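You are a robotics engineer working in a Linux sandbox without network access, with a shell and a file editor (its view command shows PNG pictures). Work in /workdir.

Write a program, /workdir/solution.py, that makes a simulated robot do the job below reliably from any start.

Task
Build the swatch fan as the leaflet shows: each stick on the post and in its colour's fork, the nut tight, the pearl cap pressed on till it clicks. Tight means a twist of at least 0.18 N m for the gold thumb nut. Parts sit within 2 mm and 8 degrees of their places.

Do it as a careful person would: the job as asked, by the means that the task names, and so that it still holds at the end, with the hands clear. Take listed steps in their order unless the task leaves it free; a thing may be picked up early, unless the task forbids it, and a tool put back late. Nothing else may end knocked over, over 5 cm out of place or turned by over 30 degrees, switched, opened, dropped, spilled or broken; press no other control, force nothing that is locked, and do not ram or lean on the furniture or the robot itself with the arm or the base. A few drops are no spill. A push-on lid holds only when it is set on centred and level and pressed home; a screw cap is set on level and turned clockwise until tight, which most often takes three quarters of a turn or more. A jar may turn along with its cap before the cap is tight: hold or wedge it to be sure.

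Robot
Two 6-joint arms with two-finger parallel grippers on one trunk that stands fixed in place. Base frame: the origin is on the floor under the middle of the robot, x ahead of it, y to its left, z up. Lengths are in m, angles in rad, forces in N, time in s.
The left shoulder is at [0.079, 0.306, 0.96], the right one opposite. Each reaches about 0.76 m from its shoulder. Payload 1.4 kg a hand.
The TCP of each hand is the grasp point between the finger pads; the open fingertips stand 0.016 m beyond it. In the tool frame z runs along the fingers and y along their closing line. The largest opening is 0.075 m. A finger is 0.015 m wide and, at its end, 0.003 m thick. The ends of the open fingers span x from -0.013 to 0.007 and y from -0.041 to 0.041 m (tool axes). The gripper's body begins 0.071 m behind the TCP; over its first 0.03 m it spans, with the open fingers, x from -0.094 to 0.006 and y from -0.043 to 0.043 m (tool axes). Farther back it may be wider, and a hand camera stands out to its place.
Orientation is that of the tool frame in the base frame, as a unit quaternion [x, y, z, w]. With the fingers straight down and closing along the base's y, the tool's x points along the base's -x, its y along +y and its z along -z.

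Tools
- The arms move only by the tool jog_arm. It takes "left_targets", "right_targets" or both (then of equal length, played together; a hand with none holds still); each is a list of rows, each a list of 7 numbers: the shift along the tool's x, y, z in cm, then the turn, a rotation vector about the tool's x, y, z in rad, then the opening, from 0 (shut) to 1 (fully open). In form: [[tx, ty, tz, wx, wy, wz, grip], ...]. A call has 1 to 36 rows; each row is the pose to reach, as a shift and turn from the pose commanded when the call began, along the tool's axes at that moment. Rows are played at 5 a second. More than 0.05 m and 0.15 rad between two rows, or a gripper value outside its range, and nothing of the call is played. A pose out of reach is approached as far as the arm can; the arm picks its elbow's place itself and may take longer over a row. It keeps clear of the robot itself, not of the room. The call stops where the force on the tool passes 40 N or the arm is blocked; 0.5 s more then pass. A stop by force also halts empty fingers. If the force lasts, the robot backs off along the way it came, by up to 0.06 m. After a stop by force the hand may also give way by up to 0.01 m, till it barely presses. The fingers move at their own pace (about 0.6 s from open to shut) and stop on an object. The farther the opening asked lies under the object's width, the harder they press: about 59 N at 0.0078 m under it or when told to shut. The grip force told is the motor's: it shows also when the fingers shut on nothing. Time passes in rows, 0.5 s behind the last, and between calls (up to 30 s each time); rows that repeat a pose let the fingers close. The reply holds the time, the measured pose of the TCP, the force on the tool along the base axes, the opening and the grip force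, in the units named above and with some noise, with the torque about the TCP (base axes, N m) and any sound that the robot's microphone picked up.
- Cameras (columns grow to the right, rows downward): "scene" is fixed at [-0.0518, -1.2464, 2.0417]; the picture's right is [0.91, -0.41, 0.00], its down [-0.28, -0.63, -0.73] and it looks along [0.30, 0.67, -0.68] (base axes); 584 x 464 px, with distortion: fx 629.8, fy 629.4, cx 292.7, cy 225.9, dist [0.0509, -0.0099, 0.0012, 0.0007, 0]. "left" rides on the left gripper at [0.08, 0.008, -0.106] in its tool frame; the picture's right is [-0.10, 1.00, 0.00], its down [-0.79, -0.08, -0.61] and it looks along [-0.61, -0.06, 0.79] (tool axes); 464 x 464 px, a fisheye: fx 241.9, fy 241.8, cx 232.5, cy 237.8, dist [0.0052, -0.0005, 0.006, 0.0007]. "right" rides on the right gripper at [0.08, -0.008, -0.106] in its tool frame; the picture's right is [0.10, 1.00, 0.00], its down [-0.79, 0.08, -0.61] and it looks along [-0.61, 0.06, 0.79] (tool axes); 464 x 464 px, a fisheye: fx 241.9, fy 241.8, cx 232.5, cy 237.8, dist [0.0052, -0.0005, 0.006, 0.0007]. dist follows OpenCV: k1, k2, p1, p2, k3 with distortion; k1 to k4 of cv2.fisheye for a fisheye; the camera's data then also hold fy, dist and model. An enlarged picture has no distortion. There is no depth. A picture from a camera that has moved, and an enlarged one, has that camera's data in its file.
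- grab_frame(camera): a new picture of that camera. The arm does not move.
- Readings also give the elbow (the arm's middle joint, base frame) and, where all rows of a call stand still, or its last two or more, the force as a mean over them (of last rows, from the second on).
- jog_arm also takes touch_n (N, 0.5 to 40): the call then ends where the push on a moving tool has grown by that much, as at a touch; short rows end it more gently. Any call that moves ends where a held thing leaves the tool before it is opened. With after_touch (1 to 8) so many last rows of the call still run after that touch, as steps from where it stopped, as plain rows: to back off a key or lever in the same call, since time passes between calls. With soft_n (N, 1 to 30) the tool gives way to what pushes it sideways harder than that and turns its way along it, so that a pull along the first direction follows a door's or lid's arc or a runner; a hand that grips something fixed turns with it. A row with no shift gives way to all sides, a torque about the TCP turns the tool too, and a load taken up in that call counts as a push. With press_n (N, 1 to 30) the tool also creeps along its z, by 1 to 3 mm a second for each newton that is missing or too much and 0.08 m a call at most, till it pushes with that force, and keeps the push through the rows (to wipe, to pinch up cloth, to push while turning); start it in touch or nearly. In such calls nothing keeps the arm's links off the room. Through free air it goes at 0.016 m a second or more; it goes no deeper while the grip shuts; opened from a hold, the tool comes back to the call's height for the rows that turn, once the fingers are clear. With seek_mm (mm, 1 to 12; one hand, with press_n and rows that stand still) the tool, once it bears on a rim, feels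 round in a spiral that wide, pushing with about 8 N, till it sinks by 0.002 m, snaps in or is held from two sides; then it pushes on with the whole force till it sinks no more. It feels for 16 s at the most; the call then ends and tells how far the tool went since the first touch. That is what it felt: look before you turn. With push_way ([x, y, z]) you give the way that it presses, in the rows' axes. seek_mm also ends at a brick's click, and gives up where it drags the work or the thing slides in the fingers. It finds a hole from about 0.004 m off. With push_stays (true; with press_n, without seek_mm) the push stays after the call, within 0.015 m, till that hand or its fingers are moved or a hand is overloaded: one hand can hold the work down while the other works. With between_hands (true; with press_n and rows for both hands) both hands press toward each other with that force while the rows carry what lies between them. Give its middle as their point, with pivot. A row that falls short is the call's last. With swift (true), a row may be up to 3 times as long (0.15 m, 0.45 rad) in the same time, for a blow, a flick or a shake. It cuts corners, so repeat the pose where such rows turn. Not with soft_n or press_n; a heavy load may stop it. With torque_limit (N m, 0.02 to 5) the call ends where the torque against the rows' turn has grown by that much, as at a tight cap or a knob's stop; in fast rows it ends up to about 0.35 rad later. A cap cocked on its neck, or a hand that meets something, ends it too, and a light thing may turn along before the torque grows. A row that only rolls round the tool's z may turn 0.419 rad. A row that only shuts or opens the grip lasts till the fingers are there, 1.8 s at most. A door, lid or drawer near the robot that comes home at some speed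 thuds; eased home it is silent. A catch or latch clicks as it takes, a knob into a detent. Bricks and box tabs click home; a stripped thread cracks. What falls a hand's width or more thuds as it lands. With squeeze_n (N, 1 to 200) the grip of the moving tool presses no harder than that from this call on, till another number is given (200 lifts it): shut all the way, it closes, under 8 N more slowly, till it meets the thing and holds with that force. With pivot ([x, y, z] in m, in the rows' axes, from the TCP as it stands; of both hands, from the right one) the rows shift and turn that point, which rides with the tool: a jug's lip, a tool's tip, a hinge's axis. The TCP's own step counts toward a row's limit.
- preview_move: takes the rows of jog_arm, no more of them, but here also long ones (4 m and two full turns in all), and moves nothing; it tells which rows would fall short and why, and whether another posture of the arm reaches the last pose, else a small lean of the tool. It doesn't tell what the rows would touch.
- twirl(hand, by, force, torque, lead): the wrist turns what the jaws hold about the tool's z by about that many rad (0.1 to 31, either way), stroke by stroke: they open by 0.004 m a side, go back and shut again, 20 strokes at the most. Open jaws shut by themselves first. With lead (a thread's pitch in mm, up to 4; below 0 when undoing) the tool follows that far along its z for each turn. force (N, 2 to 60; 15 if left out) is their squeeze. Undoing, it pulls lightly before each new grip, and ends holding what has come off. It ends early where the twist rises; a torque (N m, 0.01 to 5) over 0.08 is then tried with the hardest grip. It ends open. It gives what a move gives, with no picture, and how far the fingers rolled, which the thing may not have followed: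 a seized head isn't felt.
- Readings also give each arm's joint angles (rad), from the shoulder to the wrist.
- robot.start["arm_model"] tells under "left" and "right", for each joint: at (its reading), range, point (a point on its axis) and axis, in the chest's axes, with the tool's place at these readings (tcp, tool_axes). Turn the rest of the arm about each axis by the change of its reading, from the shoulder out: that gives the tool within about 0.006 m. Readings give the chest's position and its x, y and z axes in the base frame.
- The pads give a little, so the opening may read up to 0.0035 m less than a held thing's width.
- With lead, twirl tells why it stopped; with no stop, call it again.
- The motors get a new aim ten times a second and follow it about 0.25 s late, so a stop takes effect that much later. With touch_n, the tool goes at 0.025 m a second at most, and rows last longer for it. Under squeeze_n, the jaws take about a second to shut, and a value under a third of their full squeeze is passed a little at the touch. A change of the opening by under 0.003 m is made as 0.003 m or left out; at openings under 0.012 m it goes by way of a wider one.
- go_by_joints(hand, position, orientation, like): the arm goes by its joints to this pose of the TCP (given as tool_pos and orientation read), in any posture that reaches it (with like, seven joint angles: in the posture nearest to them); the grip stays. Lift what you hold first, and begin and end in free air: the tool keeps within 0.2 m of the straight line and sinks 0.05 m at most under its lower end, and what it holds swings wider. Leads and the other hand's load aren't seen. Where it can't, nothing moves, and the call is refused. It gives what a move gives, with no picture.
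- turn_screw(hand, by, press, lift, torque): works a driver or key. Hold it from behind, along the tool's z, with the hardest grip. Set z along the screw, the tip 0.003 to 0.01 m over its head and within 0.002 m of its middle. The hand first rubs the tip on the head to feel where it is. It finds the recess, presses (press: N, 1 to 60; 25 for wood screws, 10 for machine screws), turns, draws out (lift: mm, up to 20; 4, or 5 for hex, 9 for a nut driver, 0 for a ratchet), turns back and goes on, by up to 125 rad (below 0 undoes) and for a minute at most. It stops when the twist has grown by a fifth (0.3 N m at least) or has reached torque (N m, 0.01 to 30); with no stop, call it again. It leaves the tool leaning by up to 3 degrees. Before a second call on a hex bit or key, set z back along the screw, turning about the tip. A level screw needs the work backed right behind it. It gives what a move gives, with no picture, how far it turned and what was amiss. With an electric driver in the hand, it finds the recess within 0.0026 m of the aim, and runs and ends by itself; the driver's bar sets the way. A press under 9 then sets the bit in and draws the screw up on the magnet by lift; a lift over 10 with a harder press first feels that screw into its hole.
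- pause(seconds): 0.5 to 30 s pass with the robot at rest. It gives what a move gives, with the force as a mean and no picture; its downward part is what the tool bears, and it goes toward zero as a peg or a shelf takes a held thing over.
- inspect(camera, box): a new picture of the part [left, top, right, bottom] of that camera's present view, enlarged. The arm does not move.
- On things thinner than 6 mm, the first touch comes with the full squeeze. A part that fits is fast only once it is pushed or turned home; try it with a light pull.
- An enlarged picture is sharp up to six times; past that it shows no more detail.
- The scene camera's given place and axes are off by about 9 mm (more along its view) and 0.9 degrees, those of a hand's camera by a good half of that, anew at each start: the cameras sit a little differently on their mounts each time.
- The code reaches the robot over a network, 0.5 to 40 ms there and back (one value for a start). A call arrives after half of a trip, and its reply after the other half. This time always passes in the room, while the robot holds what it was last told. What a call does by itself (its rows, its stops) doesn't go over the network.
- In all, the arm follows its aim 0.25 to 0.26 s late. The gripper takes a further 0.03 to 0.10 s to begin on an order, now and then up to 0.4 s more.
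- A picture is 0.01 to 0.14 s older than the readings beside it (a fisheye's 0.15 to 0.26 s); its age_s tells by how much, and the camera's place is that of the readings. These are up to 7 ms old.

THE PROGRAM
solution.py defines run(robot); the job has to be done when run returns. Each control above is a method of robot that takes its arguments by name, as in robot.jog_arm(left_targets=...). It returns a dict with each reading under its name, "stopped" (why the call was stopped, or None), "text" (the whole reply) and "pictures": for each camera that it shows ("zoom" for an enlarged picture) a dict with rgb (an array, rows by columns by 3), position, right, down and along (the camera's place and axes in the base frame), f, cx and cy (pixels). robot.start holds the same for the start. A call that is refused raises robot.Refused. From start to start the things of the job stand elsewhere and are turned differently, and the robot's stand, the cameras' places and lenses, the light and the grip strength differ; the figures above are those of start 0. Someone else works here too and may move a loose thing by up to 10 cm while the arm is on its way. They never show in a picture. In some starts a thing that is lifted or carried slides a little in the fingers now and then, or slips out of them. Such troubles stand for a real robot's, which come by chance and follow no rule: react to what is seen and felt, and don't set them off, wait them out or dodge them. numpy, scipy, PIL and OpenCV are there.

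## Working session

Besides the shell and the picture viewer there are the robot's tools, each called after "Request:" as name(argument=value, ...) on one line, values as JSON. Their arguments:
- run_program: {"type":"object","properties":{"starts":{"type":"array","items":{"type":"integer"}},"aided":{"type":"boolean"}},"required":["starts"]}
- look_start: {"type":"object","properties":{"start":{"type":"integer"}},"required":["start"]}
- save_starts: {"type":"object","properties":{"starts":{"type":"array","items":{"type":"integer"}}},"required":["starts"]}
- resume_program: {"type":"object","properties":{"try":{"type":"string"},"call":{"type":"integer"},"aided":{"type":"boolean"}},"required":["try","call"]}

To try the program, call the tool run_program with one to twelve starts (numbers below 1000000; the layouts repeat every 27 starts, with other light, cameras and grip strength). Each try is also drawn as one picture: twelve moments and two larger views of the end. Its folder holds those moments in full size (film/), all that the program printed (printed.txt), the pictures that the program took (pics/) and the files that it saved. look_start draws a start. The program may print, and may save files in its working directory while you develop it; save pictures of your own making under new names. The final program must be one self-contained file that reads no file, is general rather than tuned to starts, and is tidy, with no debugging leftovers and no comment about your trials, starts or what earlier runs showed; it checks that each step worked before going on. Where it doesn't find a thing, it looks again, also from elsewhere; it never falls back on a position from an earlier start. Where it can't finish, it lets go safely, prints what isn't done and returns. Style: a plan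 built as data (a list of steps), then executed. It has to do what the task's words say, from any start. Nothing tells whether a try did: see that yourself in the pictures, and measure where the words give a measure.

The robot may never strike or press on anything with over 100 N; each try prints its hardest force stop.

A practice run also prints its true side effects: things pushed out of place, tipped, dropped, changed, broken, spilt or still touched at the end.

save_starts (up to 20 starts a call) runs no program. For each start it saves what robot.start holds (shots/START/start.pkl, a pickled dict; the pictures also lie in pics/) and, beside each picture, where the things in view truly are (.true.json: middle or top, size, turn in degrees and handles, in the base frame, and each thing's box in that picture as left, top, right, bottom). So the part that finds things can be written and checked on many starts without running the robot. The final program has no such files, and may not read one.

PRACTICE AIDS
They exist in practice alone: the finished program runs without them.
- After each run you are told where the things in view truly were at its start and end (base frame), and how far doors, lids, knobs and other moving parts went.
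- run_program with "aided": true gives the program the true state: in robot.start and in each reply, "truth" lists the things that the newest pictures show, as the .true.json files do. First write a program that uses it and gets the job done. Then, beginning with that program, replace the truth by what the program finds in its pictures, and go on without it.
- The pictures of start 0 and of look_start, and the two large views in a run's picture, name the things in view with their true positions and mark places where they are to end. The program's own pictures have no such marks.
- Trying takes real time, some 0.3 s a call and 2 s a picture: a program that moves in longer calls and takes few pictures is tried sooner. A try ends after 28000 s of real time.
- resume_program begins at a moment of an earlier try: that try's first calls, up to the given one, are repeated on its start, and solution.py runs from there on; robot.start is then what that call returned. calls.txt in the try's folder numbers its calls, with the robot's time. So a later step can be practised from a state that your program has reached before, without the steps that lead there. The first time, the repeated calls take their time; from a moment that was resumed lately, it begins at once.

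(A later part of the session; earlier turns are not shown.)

Request:
run_program(starts=[1080,1082,1085,1087,1088,1090,1092,1094,1096,1100,1101,1105])

```text
start 1080: the program ran to its end; ended at 1078 s after 598 calls; force stops 0; side effects: none; picture: runs/032_start1080/film.png
truly, at the start (base frame, m): swatch fan stand middle [0.516, -0.105, 0.778], turned 12.0 degrees; red swatch stick middle [0.53, 0.141, 0.762], turned -84.0 degrees; orange swatch stick middle [0.55, -0.352, 0.762], turned -88.0 degrees; yellow swatch stick middle [0.522, 0.221, 0.762], turned -84.0 degrees; green swatch stick middle [0.549, -0.312, 0.762], turned -88.0 degrees; teal swatch stick middle [0.534, 0.102, 0.762], turned -84.0 degrees; blue swatch stick middle [0.553, -0.432, 0.762], turned -88.0 degrees; purple swatch stick middle [0.518, 0.261, 0.762], turned -84.0 degrees; pink swatch stick middle [0.552, -0.392, 0.762], turned -88.0 degrees; white swatch stick middle [0.548, -0.272, 0.762], turned -88.0 degrees; black swatch stick middle [0.526, 0.181, 0.762], turned -84.0 degrees; hub cover middle [0.543, -0.4, 0.752], turned 86.0 degrees; gold thumb nut middle [0.445, -0.337, 0.754], turned 62.0 degrees; pearl cap middle [0.457, -0.415, 0.757], turned -88.0 degrees; door lever middle [0.089, 0.572, 1.021], turned to -0.0 degrees (shut 0.0, open 40.0); nut and stick board middle [0.533, -0.353, 0.75], turned -88.0 degrees
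truly, at the end (base frame, m): swatch fan stand middle [0.407, -0.035, 0.778], turned -78.0 degrees; red swatch stick middle [0.386, 0.018, 0.764], turned 21.0 degrees; orange swatch stick middle [0.407, 0.022, 0.766], turned 0.0 degrees; yellow swatch stick middle [0.428, 0.017, 0.768], turned -22.0 degrees; green swatch stick middle [0.447, 0.005, 0.77], turned -45.0 degrees; teal swatch stick middle [0.459, -0.013, 0.772], turned -67.0 degrees; blue swatch stick middle [0.464, -0.034, 0.774], turned -89.0 degrees; purple swatch stick middle [0.46, -0.056, 0.776], turned -111.0 degrees; pink swatch stick middle [0.448, -0.074, 0.778], turned -133.0 degrees; white swatch stick middle [0.431, -0.087, 0.78], turned -154.0 degrees; black swatch stick middle [0.41, -0.093, 0.782], turned -176.0 degrees; hub cover middle [0.407, -0.036, 0.788], turned 102.0 degrees; gold thumb nut middle [0.407, -0.035, 0.798], turned 128.0 degrees; pearl cap middle [0.407, -0.035, 0.816], turned -123.0 degrees; door lever middle [0.089, 0.572, 1.021], turned to -0.0 degrees (shut 0.0, open 40.0); nut and stick board middle [0.533, -0.353, 0.75], turned -88.0 degrees
truly, parts that move: door lever turns from 0 (shut) to 40 (open) degrees: -0 at the start, -0 to -0 on the way, -0 at the end

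start 1082: the program ran to its end; ended at 1064 s after 595 calls; force stops 0; side effects: none; picture: runs/032_start1082/film.png
truly, at the start (base frame, m): swatch fan stand middle [0.472, 0.044, 0.778], turned -161.0 degrees; red swatch stick middle [0.485, 0.269, 0.762], turned -96.0 degrees; orange swatch stick middle [0.526, -0.241, 0.762], turned -77.0 degrees; yellow swatch stick middle [0.493, 0.348, 0.762], turned -96.0 degrees; green swatch stick middle [0.517, -0.202, 0.762], turned -77.0 degrees; teal swatch stick middle [0.481, 0.229, 0.762], turned -96.0 degrees; blue swatch stick middle [0.544, -0.319, 0.762], turned -77.0 degrees; purple swatch stick middle [0.498, 0.388, 0.762], turned -96.0 degrees; pink swatch stick middle [0.535, -0.28, 0.762], turned -77.0 degrees; white swatch stick middle [0.508, -0.163, 0.762], turned -77.0 degrees; black swatch stick middle [0.489, 0.309, 0.762], turned -96.0 degrees; hub cover middle [0.447, -0.175, 0.752], turned -63.0 degrees; gold thumb nut middle [0.433, -0.263, 0.754], turned -77.0 degrees; pearl cap middle [0.447, -0.321, 0.757], turned -77.0 degrees; stick board middle [0.497, 0.308, 0.75], turned -96.0 degrees; black powder jar middle [0.596, -0.49, 0.761], turned -90.0 degrees
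truly, at the end (base frame, m): swatch fan stand middle [0.399, 0.005, 0.778], turned -73.0 degrees; red swatch stick middle [0.374, 0.057, 0.764], turned 26.0 degrees; orange swatch stick middle [0.395, 0.062, 0.766], turned 4.0 degrees; yellow swatch stick middle [0.417, 0.059, 0.768], turned -19.0 degrees; green swatch stick middle [0.436, 0.049, 0.77], turned -40.0 degrees; teal swatch stick middle [0.45, 0.032, 0.772], turned -62.0 degrees; blue swatch stick middle [0.456, 0.011, 0.774], turned -84.0 degrees; purple swatch stick middle [0.454, -0.011, 0.776], turned -106.0 degrees; pink swatch stick middle [0.444, -0.031, 0.778], turned -129.0 degrees; white swatch stick middle [0.427, -0.045, 0.78], turned -150.0 degrees; black swatch stick middle [0.407, -0.052, 0.782], turned -172.0 degrees; hub cover middle [0.399, 0.004, 0.788], turned -31.0 degrees; gold thumb nut middle [0.399, 0.005, 0.798], turned -56.0 degrees; pearl cap middle [0.399, 0.005, 0.816], turned -78.0 degrees; stick board middle [0.497, 0.308, 0.75], turned -96.0 degrees; nut and stick board middle [0.51, -0.245, 0.75], turned -77.0 degrees
truly, parts that move: door lever turns from 0 (shut) to 40 (open) degrees: -0 at the start, -0 to -0 on the way, -0 at the end

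start 1085: the program ran to its end; ended at 1452 s after 802 calls; force stops 0; side effects: none; picture: runs/032_start1085/film.png
truly, at the start (base frame, m): swatch fan stand middle [0.557, 0.024, 0.778], turned -81.0 degrees; red swatch stick middle [0.53, 0.232, 0.762], turned -75.0 degrees; orange swatch stick middle [0.573, -0.273, 0.762], turned -92.0 degrees; yellow swatch stick middle [0.509, 0.309, 0.762], turned -75.0 degrees; green swatch stick middle [0.575, -0.233, 0.762], turned -92.0 degrees; teal swatch stick middle [0.54, 0.193, 0.762], turned -75.0 degrees; blue swatch stick middle [0.571, -0.353, 0.762], turned -92.0 degrees; purple swatch stick middle [0.498, 0.347, 0.762], turned -75.0 degrees; pink swatch stick middle [0.572, -0.313, 0.762], turned -92.0 degrees; white swatch stick middle [0.576, -0.193, 0.762], turned -92.0 degrees; black swatch stick middle [0.519, 0.27, 0.762], turned -75.0 degrees; hub cover middle [0.498, -0.161, 0.749], turned 39.0 degrees; gold thumb nut middle [0.452, -0.23, 0.751], turned -24.0 degrees; pearl cap middle [0.464, -0.3, 0.757], turned 161.0 degrees; stick board middle [0.527, 0.272, 0.75], turned -75.0 degrees; nut and stick board middle [0.556, -0.272, 0.75], turned -92.0 degrees
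truly, at the end (base frame, m): swatch fan stand middle [0.452, -0.027, 0.778], turned -72.0 degrees; red swatch stick middle [0.427, 0.024, 0.764], turned 27.0 degrees; orange swatch stick middle [0.448, 0.029, 0.766], turned 5.0 degrees; yellow swatch stick middle [0.469, 0.027, 0.768], turned -18.0 degrees; green swatch stick middle [0.488, 0.017, 0.77], turned -39.0 degrees; teal swatch stick middle [0.502, 0.0, 0.772], turned -61.0 degrees; blue swatch stick middle [0.509, -0.02, 0.774], turned -83.0 degrees; purple swatch stick middle [0.507, -0.042, 0.776], turned -105.0 degrees; pink swatch stick middle [0.498, -0.062, 0.778], turned -127.0 degrees; white swatch stick middle [0.482, -0.075, 0.78], turned -149.0 degrees; black swatch stick middle [0.461, -0.084, 0.782], turned -171.0 degrees; hub cover middle [0.453, -0.027, 0.788], turned -106.0 degrees; gold thumb nut middle [0.452, -0.027, 0.798], turned -28.0 degrees; pearl cap middle [0.452, -0.027, 0.816], turned 89.0 degrees; door lever middle [0.138, 0.672, 1.021], turned to -0.0 degrees (shut 0.0, open 40.0); stick board middle [0.527, 0.272, 0.75], turned -75.0 degrees
truly, parts that move: door lever turns from 0 (shut) to 40 (open) degrees: -0 at the start, -0 to -0 on the way, -0 at the end

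start 1087: the program ran to its end; ended at 1031 s after 563 calls; force stops 0; side effects: none; picture: runs/032_start1087/film.png
truly, at the start (base frame, m): swatch fan stand middle [0.454, 0.045, 0.778], turned -5.0 degrees; red swatch stick middle [0.447, 0.297, 0.762], turned -82.0 degrees; orange swatch stick middle [0.49, -0.185, 0.762], turned -89.0 degrees; yellow swatch stick middle [0.436, 0.376, 0.762], turned -82.0 degrees; green swatch stick middle [0.49, -0.145, 0.762], turned -89.0 degrees; teal swatch stick middle [0.453, 0.257, 0.762], turned -82.0 degrees; blue swatch stick middle [0.491, -0.265, 0.762], turned -89.0 degrees; purple swatch stick middle [0.431, 0.416, 0.762], turned -82.0 degrees; pink swatch stick middle [0.491, -0.225, 0.762], turned -89.0 degrees; white swatch stick middle [0.49, -0.105, 0.762], turned -89.0 degrees; black swatch stick middle [0.442, 0.336, 0.762], turned -82.0 degrees; hub cover middle [0.432, -0.14, 0.752], turned 109.0 degrees; gold thumb nut middle [0.395, -0.186, 0.754], turned -89.0 degrees; pearl cap middle [0.332, -0.246, 0.749], turned 65.0 degrees; stick board middle [0.45, 0.337, 0.75], turned -82.0 degrees; black powder jar middle [0.546, -0.44, 0.761], turned -90.0 degrees
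truly, at the end (base frame, m): swatch fan stand middle [0.385, 0.045, 0.778], turned -68.0 degrees; red swatch stick middle [0.356, 0.094, 0.764], turned 31.0 degrees; orange swatch stick middle [0.376, 0.102, 0.766], turned 9.0 degrees; yellow swatch stick middle [0.398, 0.1, 0.768], turned -13.0 degrees; green swatch stick middle [0.419, 0.091, 0.77], turned -36.0 degrees; teal swatch stick middle [0.433, 0.076, 0.772], turned -57.0 degrees; blue swatch stick middle [0.441, 0.056, 0.774], turned -79.0 degrees; purple swatch stick middle [0.441, 0.034, 0.776], turned -101.0 degrees; pink swatch stick middle [0.433, 0.013, 0.778], turned -123.0 degrees; white swatch stick middle [0.418, -0.003, 0.78], turned -145.0 degrees; black swatch stick middle [0.398, -0.011, 0.782], turned -167.0 degrees; hub cover middle [0.385, 0.044, 0.788], turned 91.0 degrees; gold thumb nut middle [0.385, 0.045, 0.798], turned -107.0 degrees; pearl cap middle [0.385, 0.045, 0.816], turned -60.0 degrees; stick board middle [0.45, 0.337, 0.75], turned -82.0 degrees; black powder jar middle [0.546, -0.44, 0.761], turned -90.0 degrees

start 1088: the program ran to its end; ended at 1126 s after 623 calls; force stops 0; side effects: none; picture: runs/032_start1088/film.png
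truly, at the start (base frame, m): swatch fan stand middle [0.491, 0.092, 0.778], turned -25.0 degrees; red swatch stick middle [0.5, 0.306, 0.762], turned -91.0 degrees; orange swatch stick middle [0.532, -0.196, 0.762], turned -89.0 degrees; yellow swatch stick middle [0.502, 0.386, 0.762], turned -91.0 degrees; green swatch stick middle [0.531, -0.156, 0.762], turned -89.0 degrees; teal swatch stick middle [0.499, 0.266, 0.762], turned -91.0 degrees; blue swatch stick middle [0.534, -0.276, 0.762], turned -89.0 degrees; purple swatch stick middle [0.503, 0.426, 0.762], turned -91.0 degrees; pink swatch stick middle [0.533, -0.236, 0.762], turned -89.0 degrees; white swatch stick middle [0.531, -0.116, 0.762], turned -89.0 degrees; black swatch stick middle [0.501, 0.346, 0.762], turned -91.0 degrees; hub cover middle [0.547, -0.304, 0.749], turned -140.0 degrees; gold thumb nut middle [0.437, -0.197, 0.754], turned -89.0 degrees; pearl cap middle [0.415, -0.161, 0.757], turned 156.0 degrees; stick board middle [0.509, 0.346, 0.75], turned -91.0 degrees; black powder jar middle [0.596, -0.44, 0.761], turned -90.0 degrees
truly, at the end (base frame, m): swatch fan stand middle [0.401, 0.03, 0.778], turned -67.0 degrees; red swatch stick middle [0.371, 0.079, 0.764], turned 32.0 degrees; orange swatch stick middle [0.392, 0.087, 0.766], turned 10.0 degrees; yellow swatch stick middle [0.413, 0.087, 0.768], turned -12.0 degrees; green swatch stick middle [0.433, 0.078, 0.77], turned -34.0 degrees; teal swatch stick middle [0.449, 0.063, 0.772], turned -56.0 degrees; blue swatch stick middle [0.457, 0.043, 0.774], turned -78.0 degrees; purple swatch stick middle [0.458, 0.021, 0.776], turned -100.0 degrees; pink swatch stick middle [0.449, 0.0, 0.778], turned -123.0 degrees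; white swatch stick middle [0.435, -0.016, 0.78], turned -144.0 degrees; black swatch stick middle [0.415, -0.025, 0.782], turned -166.0 degrees; hub cover middle [0.401, 0.031, 0.788], turned -55.0 degrees; gold thumb nut middle [0.401, 0.03, 0.798], turned -84.0 degrees; pearl cap middle [0.401, 0.03, 0.816], turned -139.0 degrees; stick board middle [0.509, 0.346, 0.75], turned -91.0 degrees; black powder jar middle [0.596, -0.44, 0.761], turned -90.0 degrees

start 1090: the program ran to its end; ended at 1183 s after 635 calls; force stops 0; side effects: none; picture: runs/032_start1090/film.png
truly, at the start (base frame, m): swatch fan stand middle [0.474, 0.132, 0.778], turned -12.0 degrees; red swatch stick middle [0.479, 0.368, 0.762], turned -106.0 degrees; orange swatch stick middle [0.478, -0.145, 0.762], turned -90.0 degrees; yellow swatch stick middle [0.5, 0.445, 0.762], turned -106.0 degrees; green swatch stick middle [0.478, -0.105, 0.762], turned -90.0 degrees; teal swatch stick middle [0.468, 0.33, 0.762], turned -106.0 degrees; blue swatch stick middle [0.478, -0.225, 0.762], turned -90.0 degrees; purple swatch stick middle [0.511, 0.484, 0.762], turned -106.0 degrees; pink swatch stick middle [0.478, -0.185, 0.762], turned -90.0 degrees; white swatch stick middle [0.478, -0.065, 0.762], turned -90.0 degrees; black swatch stick middle [0.49, 0.407, 0.762], turned -106.0 degrees; hub cover middle [0.469, -0.134, 0.752], turned -38.0 degrees; gold thumb nut middle [0.352, -0.126, 0.75], turned 101.0 degrees; pearl cap middle [0.332, -0.194, 0.748], turned -111.0 degrees; purple powder jar middle [0.546, -0.455, 0.761], turned -90.0 degrees; black powder jar middle [0.546, -0.39, 0.761], turned -90.0 degrees
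truly, at the end (base frame, m): swatch fan stand middle [0.38, 0.09, 0.778], turned -34.0 degrees; red swatch stick middle [0.328, 0.115, 0.764], turned 65.0 degrees; orange swatch stick middle [0.34, 0.132, 0.766], turned 43.0 degrees; yellow swatch stick middle [0.359, 0.144, 0.768], turned 21.0 degrees; green swatch stick middle [0.38, 0.148, 0.77], turned 0.0 degrees; teal swatch stick middle [0.402, 0.143, 0.772], turned -23.0 degrees; blue swatch stick middle [0.42, 0.131, 0.774], turned -45.0 degrees; purple swatch stick middle [0.432, 0.113, 0.776], turned -67.0 degrees; pink swatch stick middle [0.436, 0.091, 0.778], turned -89.0 degrees; white swatch stick middle [0.433, 0.07, 0.78], turned -111.0 degrees; black swatch stick middle [0.422, 0.051, 0.782], turned -133.0 degrees; hub cover middle [0.38, 0.091, 0.788], turned -91.0 degrees; gold thumb nut middle [0.38, 0.09, 0.798], turned 151.0 degrees; pearl cap middle [0.38, 0.09, 0.816], turned -17.0 degrees; stick board middle [0.497, 0.405, 0.75], turned -106.0 degrees; black powder jar middle [0.546, -0.39, 0.761], turned -90.0 degrees

start 1092: the program ran to its end; ended at 1164 s after 648 calls; force stops 0; side effects: none; picture: runs/032_start1092/film.png
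truly, at the start (base frame, m): swatch fan stand middle [0.449, 0.112, 0.778], turned 84.0 degrees; red swatch stick middle [0.422, 0.316, 0.762], turned -102.0 degrees; orange swatch stick middle [0.48, -0.177, 0.762], turned -87.0 degrees; yellow swatch stick middle [0.438, 0.394, 0.762], turned -102.0 degrees; green swatch stick middle [0.478, -0.137, 0.762], turned -87.0 degrees; teal swatch stick middle [0.414, 0.276, 0.762], turned -102.0 degrees; blue swatch stick middle [0.485, -0.257, 0.762], turned -87.0 degrees; purple swatch stick middle [0.447, 0.433, 0.762], turned -102.0 degrees; pink swatch stick middle [0.482, -0.217, 0.762], turned -87.0 degrees; white swatch stick middle [0.475, -0.097, 0.762], turned -87.0 degrees; black swatch stick middle [0.43, 0.355, 0.762], turned -102.0 degrees; hub cover middle [0.415, -0.097, 0.752], turned -110.0 degrees; gold thumb nut middle [0.361, -0.248, 0.751], turned 125.0 degrees; pearl cap middle [0.362, -0.303, 0.749], turned 178.0 degrees; stick board middle [0.438, 0.353, 0.75], turned -102.0 degrees; black powder jar middle [0.546, -0.44, 0.761], turned -90.0 degrees
truly, at the end (base frame, m): swatch fan stand middle [0.384, 0.058, 0.778], turned -66.0 degrees; red swatch stick middle [0.352, 0.106, 0.764], turned 33.0 degrees; orange swatch stick middle [0.372, 0.114, 0.766], turned 11.0 degrees; yellow swatch stick middle [0.395, 0.114, 0.768], turned -11.0 degrees; green swatch stick middle [0.414, 0.106, 0.77], turned -32.0 degrees; teal swatch stick middle [0.43, 0.091, 0.772], turned -54.0 degrees; blue swatch stick middle [0.439, 0.071, 0.774], turned -77.0 degrees; purple swatch stick middle [0.44, 0.049, 0.776], turned -99.0 degrees; pink swatch stick middle [0.432, 0.029, 0.778], turned -121.0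 degrees; white swatch stick middle [0.418, 0.013, 0.78], turned -143.0 degrees; black swatch stick middle [0.398, 0.003, 0.782], turned -165.0 degrees; hub cover middle [0.383, 0.058, 0.788], turned -116.0 degrees; gold thumb nut middle [0.384, 0.058, 0.798], turned -28.0 degrees; pearl cap middle [0.384, 0.058, 0.816], turned -115.0 degrees; stick board middle [0.438, 0.353, 0.75], turned -102.0 degrees; black powder jar middle [0.546, -0.44, 0.761], turned -90.0 degrees

start 1094: the program ran to its end; ended at 1162 s after 644 calls; force stops 0; side effects: none; picture: runs/032_start1094/film.png
truly, at the start (base frame, m): swatch fan stand middle [0.533, 0.024, 0.778], turned 10.0 degrees; red swatch stick middle [0.517, 0.271, 0.762], turned -58.0 degrees; orange swatch stick middle [0.528, -0.245, 0.762], turned -90.0 degrees; yellow swatch stick middle [0.475, 0.339, 0.762], turned -58.0 degrees; green swatch stick middle [0.528, -0.205, 0.762], turned -90.0 degrees; teal swatch stick middle [0.538, 0.237, 0.762], turned -58.0 degrees; blue swatch stick middle [0.528, -0.325, 0.762], turned -90.0 degrees; purple swatch stick middle [0.454, 0.373, 0.762], turned -58.0 degrees; pink swatch stick middle [0.528, -0.285, 0.762], turned -90.0 degrees; white swatch stick middle [0.528, -0.165, 0.762], turned -90.0 degrees; black swatch stick middle [0.496, 0.305, 0.762], turned -58.0 degrees; hub cover middle [0.516, -0.159, 0.752], turned 153.0 degrees; gold thumb nut middle [0.418, -0.257, 0.754], turned -124.0 degrees; pearl cap middle [0.625, -0.316, 0.748], turned 131.0 degrees; stick board middle [0.503, 0.309, 0.75], turned -58.0 degrees; black powder jar middle [0.596, -0.49, 0.761], turned -90.0 degrees
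truly, at the end (base frame, m): swatch fan stand middle [0.399, 0.005, 0.778], turned -72.0 degrees; red swatch stick middle [0.373, 0.056, 0.764], turned 27.0 degrees; orange swatch stick middle [0.394, 0.063, 0.766], turned 5.0 degrees; yellow swatch stick middle [0.416, 0.06, 0.768], turned -17.0 degrees; green swatch stick middle [0.435, 0.05, 0.77], turned -39.0 degrees; teal swatch stick middle [0.449, 0.033, 0.772], turned -61.0 degrees; blue swatch stick middle [0.456, 0.012, 0.774], turned -83.0 degrees; purple swatch stick middle [0.455, -0.01, 0.776], turned -105.0 degrees; pink swatch stick middle [0.445, -0.03, 0.778], turned -127.0 degrees; white swatch stick middle [0.429, -0.043, 0.78], turned -149.0 degrees; black swatch stick middle [0.408, -0.051, 0.782], turned -171.0 degrees; hub cover middle [0.399, 0.005, 0.788], turned -172.0 degrees; gold thumb nut middle [0.399, 0.005, 0.798], turned 37.0 degrees; pearl cap middle [0.399, 0.005, 0.816], turned 89.0 degrees; stick board middle [0.503, 0.309, 0.75], turned -58.0 degrees; nut and stick board middle [0.51, -0.245, 0.75], turned -90.0 degrees
truly, parts that move: door lever turns from 0 (shut) to 40 (open) degrees: -0 at the start, -0 to -0 on the way, -0 at the end

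start 1096: the program ran to its end; ended at 1224 s after 671 calls; force stops 0; side effects: none; picture: runs/032_start1096/film.png
truly, at the start (base frame, m): swatch fan stand middle [0.46, 0.03, 0.778], turned -91.0 degrees; red swatch stick middle [0.482, 0.218, 0.762], turned -92.0 degrees; orange swatch stick middle [0.479, -0.297, 0.762], turned -82.0 degrees; yellow swatch stick middle [0.486, 0.298, 0.762], turned -92.0 degrees; green swatch stick middle [0.474, -0.258, 0.762], turned -82.0 degrees; teal swatch stick middle [0.481, 0.178, 0.762], turned -92.0 degrees; blue swatch stick middle [0.49, -0.377, 0.762], turned -82.0 degrees; purple swatch stick middle [0.487, 0.338, 0.762], turned -92.0 degrees; pink swatch stick middle [0.485, -0.337, 0.762], turned -82.0 degrees; white swatch stick middle [0.469, -0.218, 0.762], turned -82.0 degrees; black swatch stick middle [0.484, 0.258, 0.762], turned -92.0 degrees; hub cover middle [0.393, -0.199, 0.749], turned -17.0 degrees; gold thumb nut middle [0.385, -0.31, 0.754], turned -82.0 degrees; pearl cap middle [0.385, -0.352, 0.757], turned 20.0 degrees; nut and stick board middle [0.462, -0.3, 0.75], turned -82.0 degrees; door lever middle [0.039, 0.622, 1.021], turned to -0.0 degrees (shut 0.0, open 40.0)
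truly, at the end (base frame, m): swatch fan stand middle [0.38, 0.003, 0.778], turned -73.0 degrees; red swatch stick middle [0.355, 0.054, 0.764], turned 26.0 degrees; orange swatch stick middle [0.376, 0.06, 0.766], turned 5.0 degrees; yellow swatch stick middle [0.398, 0.057, 0.768], turned -18.0 degrees; green swatch stick middle [0.417, 0.047, 0.77], turned -40.0 degrees; teal swatch stick middle [0.431, 0.03, 0.772], turned -62.0 degrees; blue swatch stick middle [0.438, 0.009, 0.774], turned -84.0 degrees; purple swatch stick middle [0.436, -0.013, 0.776], turned -105.0 degrees; pink swatch stick middle [0.426, -0.032, 0.778], turned -127.0 degrees; white swatch stick middle [0.41, -0.047, 0.78], turned -149.0 degrees; black swatch stick middle [0.389, -0.054, 0.782], turned -171.0 degrees; hub cover middle [0.381, 0.003, 0.788], turned 21.0 degrees; gold thumb nut middle [0.38, 0.003, 0.798], turned -48.0 degrees; pearl cap middle [0.38, 0.003, 0.816], turned 173.0 degrees; nut and stick board middle [0.463, -0.3, 0.75], turned -82.0 degrees; door lever middle [0.039, 0.622, 1.021], turned to -0.0 degrees (shut 0.0, open 40.0)
truly, parts that move: door lever turns from 0 (shut) to 40 (open) degrees: -0 at the start, -0 to -0 on the way, -0 at the end

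start 1100: the program ran to its end; ended at 1237 s after 685 calls; force stops 0; side effects: none; picture: runs/032_start1100/film.png
truly, at the start (base frame, m): swatch fan stand middle [0.487, -0.065, 0.778], turned -34.0 degrees; red swatch stick middle [0.469, 0.164, 0.762], turned -82.0 degrees; orange swatch stick middle [0.582, -0.375, 0.762], turned -126.0 degrees; yellow swatch stick middle [0.457, 0.243, 0.762], turned -82.0 degrees; green swatch stick middle [0.606, -0.343, 0.762], turned -126.0 degrees; teal swatch stick middle [0.475, 0.125, 0.762], turned -82.0 degrees; blue swatch stick middle [0.535, -0.439, 0.762], turned -126.0 degrees; purple swatch stick middle [0.451, 0.283, 0.762], turned -82.0 degrees; pink swatch stick middle [0.559, -0.407, 0.762], turned -126.0 degrees; white swatch stick middle [0.63, -0.31, 0.762], turned -126.0 degrees; black swatch stick middle [0.463, 0.204, 0.762], turned -82.0 degrees; hub cover middle [0.538, -0.241, 0.752], turned -92.0 degrees; gold thumb nut middle [0.506, -0.318, 0.754], turned -126.0 degrees; pearl cap middle [0.417, -0.333, 0.748], turned 0.0 degrees; door lever middle [0.089, 0.572, 1.021], turned to -0.0 degrees (shut 0.0, open 40.0); stick board middle [0.471, 0.205, 0.75], turned -82.0 degrees
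truly, at the end (base frame, m): swatch fan stand middle [0.406, -0.045, 0.778], turned -77.0 degrees; red swatch stick middle [0.384, 0.009, 0.764], turned 22.0 degrees; orange swatch stick middle [0.406, 0.013, 0.766], turned 0.0 degrees; yellow swatch stick middle [0.428, 0.008, 0.768], turned -22.0 degrees; green swatch stick middle [0.446, -0.003, 0.77], turned -44.0 degrees; teal swatch stick middle [0.458, -0.022, 0.772], turned -66.0 degrees; blue swatch stick middle [0.463, -0.043, 0.774], turned -88.0 degrees; purple swatch stick middle [0.46, -0.065, 0.776], turned -111.0 degrees; pink swatch stick middle [0.448, -0.083, 0.778], turned -132.0 degrees; white swatch stick middle [0.431, -0.096, 0.78], turned -154.0 degrees; black swatch stick middle [0.41, -0.102, 0.782], turned -176.0 degrees; hub cover middle [0.406, -0.045, 0.788], turned -119.0 degrees; gold thumb nut middle [0.406, -0.045, 0.798], turned -14.0 degrees; pearl cap middle [0.406, -0.045, 0.816], turned -144.0 degrees; door lever middle [0.089, 0.572, 1.021], turned to -0.0 degrees (shut 0.0, open 40.0); nut and stick board middle [0.569, -0.365, 0.75], turned -126.0 degrees
truly, parts that move: door lever turns from 0 (shut) to 40 (open) degrees: -0 at the start, -0 to -0 on the way, -0 at the end

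start 1101: the program ran to its end; ended at 1090 s after 603 calls; force stops 0; side effects: none; picture: runs/032_start1101/film.png
truly, at the start (base frame, m): swatch fan stand middle [0.42, -0.083, 0.778], turned -173.0 degrees; red swatch stick middle [0.423, 0.148, 0.762], turned -84.0 degrees; orange swatch stick middle [0.478, -0.345, 0.762], turned -90.0 degrees; yellow swatch stick middle [0.414, 0.228, 0.762], turned -84.0 degrees; green swatch stick middle [0.478, -0.305, 0.762], turned -90.0 degrees; teal swatch stick middle [0.428, 0.108, 0.762], turned -84.0 degrees; blue swatch stick middle [0.478, -0.425, 0.762], turned -90.0 degrees; purple swatch stick middle [0.41, 0.267, 0.762], turned -84.0 degrees; pink swatch stick middle [0.478, -0.385, 0.762], turned -90.0 degrees; white swatch stick middle [0.478, -0.265, 0.762], turned -90.0 degrees; black swatch stick middle [0.419, 0.188, 0.762], turned -84.0 degrees; hub cover middle [0.549, -0.429, 0.752], turned 132.0 degrees; gold thumb nut middle [0.355, -0.341, 0.751], turned 16.0 degrees; pearl cap middle [0.364, -0.428, 0.757], turned -3.0 degrees; nut and stick board middle [0.461, -0.345, 0.75], turned -90.0 degrees; stick board middle [0.427, 0.189, 0.75], turned -84.0 degrees
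truly, at the end (base frame, m): swatch fan stand middle [0.381, -0.057, 0.778], turned -80.0 degrees; red swatch stick middle [0.363, -0.003, 0.764], turned 19.0 degrees; orange swatch stick middle [0.384, 0.0, 0.766], turned -3.0 degrees; yellow swatch stick middle [0.406, -0.005, 0.768], turned -25.0 degrees; green swatch stick middle [0.423, -0.018, 0.77], turned -47.0 degrees; teal swatch stick middle [0.435, -0.036, 0.772], turned -69.0 degrees; blue swatch stick middle [0.439, -0.058, 0.774], turned -91.0 degrees; purple swatch stick middle [0.434, -0.08, 0.776], turned -113.0 degrees; pink swatch stick middle [0.422, -0.098, 0.778], turned -135.0 degrees; white swatch stick middle [0.404, -0.11, 0.78], turned -157.0 degrees; black swatch stick middle [0.383, -0.115, 0.782], turned -179.0 degrees; hub cover middle [0.381, -0.058, 0.788], turned -66.0 degrees; gold thumb nut middle [0.381, -0.057, 0.798], turned 162.0 degrees; pearl cap middle [0.381, -0.057, 0.816], turned 118.0 degrees; nut and stick board middle [0.461, -0.345, 0.75], turned -90.0 degrees; door lever middle [0.038, 0.572, 1.021], turned to -0.0 degrees (shut 0.0, open 40.0)
truly, parts that move: door lever turns from 0 (shut) to 40 (open) degrees: -0 at the start, -0 to -0 on the way, -0 at the end

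start 1105: the program ran to its end; ended at 1094 s after 606 calls; force stops 0; side effects: none; picture: runs/032_start1105/film.png
truly, at the start (base frame, m): swatch fan stand middle [0.418, 0.028, 0.778], turned -55.0 degrees; red swatch stick middle [0.393, 0.253, 0.762], turned -94.0 degrees; orange swatch stick middle [0.478, -0.245, 0.762], turned -90.0 degrees; yellow swatch stick middle [0.399, 0.333, 0.762], turned -94.0 degrees; green swatch stick middle [0.478, -0.205, 0.762], turned -90.0 degrees; teal swatch stick middle [0.391, 0.213, 0.762], turned -94.0 degrees; blue swatch stick middle [0.478, -0.325, 0.762], turned -90.0 degrees; purple swatch stick middle [0.401, 0.373, 0.762], turned -94.0 degrees; pink swatch stick middle [0.478, -0.285, 0.762], turned -90.0 degrees; white swatch stick middle [0.478, -0.165, 0.762], turned -90.0 degrees; black swatch stick middle [0.396, 0.293, 0.762], turned -94.0 degrees; hub cover middle [0.37, -0.241, 0.752], turned 24.0 degrees; gold thumb nut middle [0.366, -0.329, 0.754], turned 125.0 degrees; pearl cap middle [0.347, -0.187, 0.749], turned -110.0 degrees; nut and stick board middle [0.461, -0.245, 0.75], turned -90.0 degrees; stick board middle [0.404, 0.292, 0.75], turned -94.0 degrees
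truly, at the end (base frame, m): swatch fan stand middle [0.379, 0.008, 0.778], turned -71.0 degrees; red swatch stick middle [0.352, 0.059, 0.764], turned 28.0 degrees; orange swatch stick middle [0.373, 0.065, 0.766], turned 6.0 degrees; yellow swatch stick middle [0.394, 0.063, 0.768], turned -16.0 degrees; green swatch stick middle [0.414, 0.053, 0.77], turned -38.0 degrees; teal swatch stick middle [0.429, 0.036, 0.772], turned -60.0 degrees; blue swatch stick middle [0.435, 0.016, 0.774], turned -82.0 degrees; purple swatch stick middle [0.434, -0.006, 0.776], turned -104.0 degrees; pink swatch stick middle [0.425, -0.025, 0.778], turned -126.0 degrees; white swatch stick middle [0.409, -0.04, 0.78], turned -148.0 degrees; black swatch stick middle [0.389, -0.049, 0.782], turned -170.0 degrees; hub cover middle [0.379, 0.007, 0.788], turned 158.0 degrees; gold thumb nut middle [0.379, 0.008, 0.798], turned -75.0 degrees; pearl cap middle [0.379, 0.008, 0.816], turned -80.0 degrees; stick board middle [0.404, 0.292, 0.75], turned -94.0 degrees; nut and stick board middle [0.461, -0.245, 0.75], turned -90.0 degrees
```

```bash
cd /workdir; cp solution.py /tmp/final_032.py; cp -r src /tmp/src_032; ls runs/032_start1080; cmp solution.py runs/032_start1080/solution.py && echo same; for d in runs/032_start*; do echo "$d printed: $(wc -c < $d/printed.txt) $(cat $d/printed.txt | head -3)"; done; grep -v "jog_arm$\|grab_frame$\|inspect$" runs/032_start1096/calls.txt | head -20; head -5 runs/032_start1096/calls.txt; ls runs/032_start1096/pics | head -8; ls runs/032_start1096/pics | wc -l
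```

```text
calls.txt
film
film.png
pics
printed.txt
solution.py
same
runs/032_start1080 printed: 0 
runs/032_start1082 printed: 0 
runs/032_start1085 printed: 0 
runs/032_start1087 printed: 0 
runs/032_start1088 printed: 0 
runs/032_start1090 printed: 0 
runs/032_start1092 printed: 0 
runs/032_start1094 printed: 0 
runs/032_start1096 printed: 0 
runs/032_start1100 printed: 0 
runs/032_start1101 printed: 0 
runs/032_start1105 printed: 0 
478 827.6 s go_by_joints
520 952.3 s go_by_joints
533 968.1 s go_by_joints
1 1.8 s jog_arm
2 1.8 s inspect
3 4.2 s jog_arm
4 4.2 s grab_frame
5 7.4 s jog_arm
000_left.json
000_left.png
000_right.json
000_right.png
000_scene.json
000_scene.png
002_zoom.json
002_zoom.png
460
```

View /workdir/runs/032_start1096/film.png

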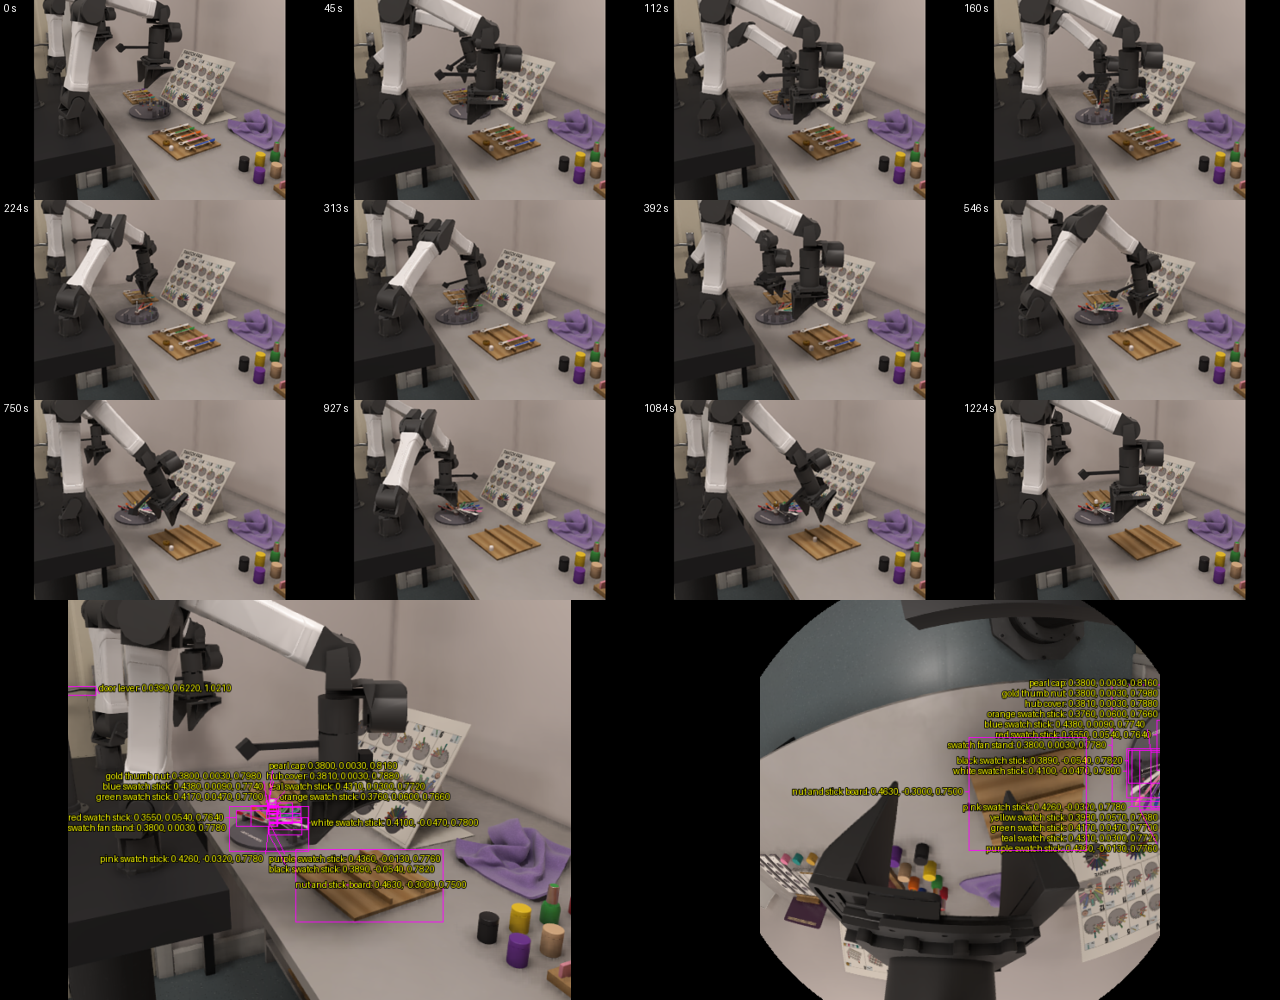

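```bash
cd /workdir && cmp solution.py /tmp/final_032.py && echo same && python3 -m py_compile solution.py && echo compiles; for d in runs/032_start*; do [ -d "$d" ] || continue; echo "== $d lines=$(wc -l < $d/calls.txt) printed=$(wc -c < $d/printed.txt)"; grep -n "go_by_joints" $d/calls.txt | cut -c1-110; done
```

```text
same
compiles
== runs/032_start1080 lines=598 printed=0
532:532 980.5 s go_by_joints
544:544 996.1 s go_by_joints
== runs/032_start1082 lines=595 printed=0
524:524 960.2 s go_by_joints
535:535 974.4 s go_by_joints
== runs/032_start1085 lines=802 printed=0
582:582 1005.0 s go_by_joints
702:702 1288.2 s go_by_joints
== runs/032_start1087 lines=563 printed=0
501:501 937.2 s go_by_joints
== runs/032_start1088 lines=623 printed=0
559:559 1032.7 s go_by_joints
== runs/032_start1090 lines=635 printed=0
525:525 990.3 s go_by_joints
== runs/032_start1092 lines=648 printed=0
555:555 1016.4 s go_by_joints
569:569 1033.3 s go_by_joints
== runs/032_start1094 lines=644 printed=0
534:534 975.5 s go_by_joints
545:545 989.6 s go_by_joints
== runs/032_start1096 lines=671 printed=0
478:478 827.6 s go_by_joints
520:520 952.3 s go_by_joints
533:533 968.1 s go_by_joints
== runs/032_start1100 lines=685 printed=0
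592:592 1090.8 s go_by_joints
603:603 1104.8 s go_by_joints
== runs/032_start1101 lines=603 printed=0
528:528 985.8 s go_by_joints
538:538 999.3 s go_by_joints
== runs/032_start1105 lines=606 printed=0
514:514 960.1 s go_by_joints
525:525 974.5 s go_by_joints
```

```bash
cd /workdir && ls runs/032_start1096 | head; head -20 runs/032_start1096/calls.txt | cut -c1-200; echo ...; sed -n 525,700p runs/032_start1096/calls.txt | cut -c1-140
```

```text
calls.txt
film
film.png
pics
printed.txt
solution.py
1 1.8 s jog_arm
2 1.8 s inspect
3 4.2 s jog_arm
4 4.2 s grab_frame
5 7.4 s jog_arm
6 7.4 s inspect
7 9.9 s jog_arm
8 9.9 s grab_frame
9 14.9 s jog_arm
10 17.1 s jog_arm
11 17.1 s grab_frame
12 23.2 s jog_arm
13 23.3 s grab_frame
14 29.2 s jog_arm
15 29.2 s grab_frame
16 32.6 s jog_arm
17 32.6 s grab_frame
18 36.0 s jog_arm
19 36.0 s grab_frame
20 40.8 s jog_arm
...
525 957.1 s jog_arm
526 958.0 s jog_arm
527 958.9 s jog_arm
528 960.0 s jog_arm
529 961.4 s jog_arm
530 965.1 s jog_arm
531 966.4 s jog_arm
532 967.4 s jog_arm
533 968.1 s go_by_joints
534 969.3 s jog_arm
535 970.2 s jog_arm
536 971.1 s jog_arm
537 972.0 s jog_arm
538 972.9 s jog_arm
539 973.9 s jog_arm
540 974.8 s jog_arm
541 975.9 s jog_arm
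542 977.2 s jog_arm
543 978.4 s jog_arm
544 982.3 s jog_arm
545 982.3 s grab_frame
546 982.6 s inspect
547 985.4 s jog_arm
548 985.4 s grab_frame
549 986.4 s inspect
550 991.3 s jog_arm
551 991.3 s inspect
552 995.0 s jog_arm
553 995.1 s inspect
554 1002.8 s jog_arm
555 1002.8 s inspect
556 1004.2 s jog_arm
557 1008.4 s jog_arm
558 1008.4 s inspect
559 1012.1 s jog_arm
560 1012.1 s inspect
561 1018.8 s jog_arm
562 1018.9 s grab_frame
563 1019.7 s inspect
564 1024.5 s jog_arm
565 1024.5 s inspect
566 1028.2 s jog_arm
567 1028.2 s inspect
568 1037.2 s jog_arm
569 1037.2 s inspect
570 1039.8 s jog_arm
571 1043.7 s jog_arm
572 1043.7 s inspect
573 1046.3 s jog_arm
574 1046.3 s inspect
575 1048.9 s jog_arm
576 1048.9 s inspect
577 1050.5 s jog_arm
578 1052.5 s jog_arm
579 1052.5 s inspect
580 1056.2 s jog_arm
581 1056.2 s inspect
582 1064.4 s jog_arm
583 1064.4 s inspect
584 1067.0 s jog_arm
585 1070.9 s jog_arm
586 1070.9 s inspect
587 1073.5 s jog_arm
588 1073.5 s inspect
589 1076.1 s jog_arm
590 1076.1 s inspect
591 1077.7 s jog_arm
592 1079.8 s jog_arm
593 1079.8 s inspect
594 1083.6 s jog_arm
595 1083.6 s inspect
596 1091.1 s jog_arm
597 1091.1 s inspect
598 1093.7 s jog_arm
599 1097.6 s jog_arm
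600 1097.6 s inspect
601 1100.2 s jog_arm
602 1100.2 s inspect
603 1102.8 s jog_arm
604 1102.8 s inspect
605 1104.4 s jog_arm
606 1109.1 s jog_arm
607 1109.1 s inspect
608 1112.9 s jog_arm
609 1112.9 s inspect
610 1120.7 s jog_arm
611 1120.7 s inspect
612 1123.3 s jog_arm
613 1125.9 s jog_arm
614 1128.4 s jog_arm
615 1132.3 s jog_arm
616 1132.3 s inspect
617 1134.9 s jog_arm
618 1134.9 s inspect
619 1137.5 s jog_arm
620 1137.5 s inspect
621 1138.5 s jog_arm
622 1139.8 s jog_arm
623 1141.3 s jog_arm
624 1141.3 s inspect
625 1143.0 s jog_arm
626 1145.5 s jog_arm
627 1148.8 s jog_arm
628 1150.1 s jog_arm
629 1151.5 s jog_arm
630 1152.8 s jog_arm
631 1156.1 s jog_arm
632 1156.1 s inspect
633 1160.7 s jog_arm
634 1160.7 s inspect
635 1170.4 s jog_arm
636 1170.4 s inspect
637 1173.0 s jog_arm
638 1175.5 s jog_arm
639 1179.5 s jog_arm
640 1179.5 s inspect
641 1182.0 s jog_arm
642 1182.0 s inspect
643 1183.4 s jog_arm
644 1185.0 s jog_arm
645 1185.0 s inspect
646 1187.8 s jog_arm
647 1193.1 s jog_arm
648 1193.2 s inspect
649 1193.2 s grab_frame
650 1196.3 s jog_arm
651 1196.3 s grab_frame
652 1196.4 s inspect
653 1199.6 s jog_arm
654 1199.6 s grab_frame
655 1202.7 s jog_arm
656 1202.7 s grab_frame
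657 1202.8 s inspect
658 1205.8 s jog_arm
659 1205.8 s grab_frame
660 1208.9 s jog_arm
661 1208.9 s grab_frame
662 1210.2 s jog_arm
663 1211.5 s jog_arm
664 1212.9 s jog_arm
665 1214.4 s jog_arm
666 1215.7 s jog_arm
667 1216.8 s jog_arm
668 1219.5 s jog_arm
669 1219.6 s grab_frame
670 1219.9 s inspect
671 1224.3 s jog_arm
```

```bash
cd /workdir && grep -n "go_by_joints" -B22 -A14 solution.py | sed -n 1,120p; ls runs/032_start1096/pics | awk -F_ '$1>=545' | grep png | tr '\n' ' '
```

```text
255-        self.parked = False
256-        self.opening = self.opening if opening is None else opening
257-        grip = float(np.clip(self.opening / FULL_OPENING, 0, 1))
258-        for first in range(0, len(path), 36):
259-            part = np.array(path[first:first + 36])
260-            part += np.maximum(LEAST_BEND - part[:, 2:3], 0) * BENDING
261-            steps = untwist(inv(self.chain.forward(self.aim)[0]) @ self.chain.forward(part)[0])
262-            rows = [row + [grip] for row in (steps * np.repeat([100, 1], 3)).tolist()]
263-            self.take(self.robot.jog_arm(**{self.side + "_targets": rows}, **options))
264-            self.aim = part[-1]
265-            self.heard += str(self.reply.get("heard", ""))
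266-            stopped = self.reply["stopped"] or ("out of reach" if "out of reach" in self.reply["text"] else None)
267-            if stopped:
268-                self.anchor()
269-                return stopped
270-        return None
271-
272-    def anchor(self):
273-        """Rows count from the last command, which a stop leaves unknown; this commands the present pose."""
274-        self.aim = self.joints
275-        pose = self.chain.forward(self.aim)[0]
276-        try:
277:            self.take(self.robot.go_by_joints(
278-                hand=self.side, position=pose[:3, 3].tolist(), like=list(self.reply[self.side + "_joint angles"]),
279-                orientation=Rotation.from_matrix(pose[:3, :3]).as_quat().tolist()))
280-            self.adrift = False
281-        except self.robot.Refused:
282-            self.adrift = True
283-
284-    def follow(self, goals):
285-        joints, room = self.solve(goals)
286-        if room.min() < -0.08:
287-            raise Trouble(f"the {self.side} arm does not reach there")
288-        return list(joints + self.bias)
289-
290-    def line(self, goal, step=25 * MM, start=None):
291-        """The path along a straight line."""
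596_right.png 597_zoom.png 599_right.png 600_zoom.png 602_zoom.png 604_zoom.png 606_zoom.png 609_zoom.png 611_zoom.png 613_right.png 614_zoom.png 616_zoom.png 619_zoom.png 621_zoom.png 624_zoom.png 626_zoom.png 628_zoom.png 631_zoom.png 633_zoom.png 635_zoom.png 638_zoom.png 640_zoom.png 642_zoom.png 645_zoom.png 648_zoom.png 650_zoom.png 653_zoom.png 655_zoom.png 657_zoom.png 660_zoom.png 662_zoom.png 664_zoom.png 669_zoom.png 671_zoom.png 673_zoom.png 678_zoom.png 686_zoom.png 688_zoom.png 690_zoom.png 694_zoom.png 696_zoom.png 699_zoom.png 702_zoom.png 703_right.png 705_right.png 706_zoom.png 708_right.png 711_right.png 712_zoom.png 714_right.png 716_right.png 724_right.png 725_zoom.png 
```

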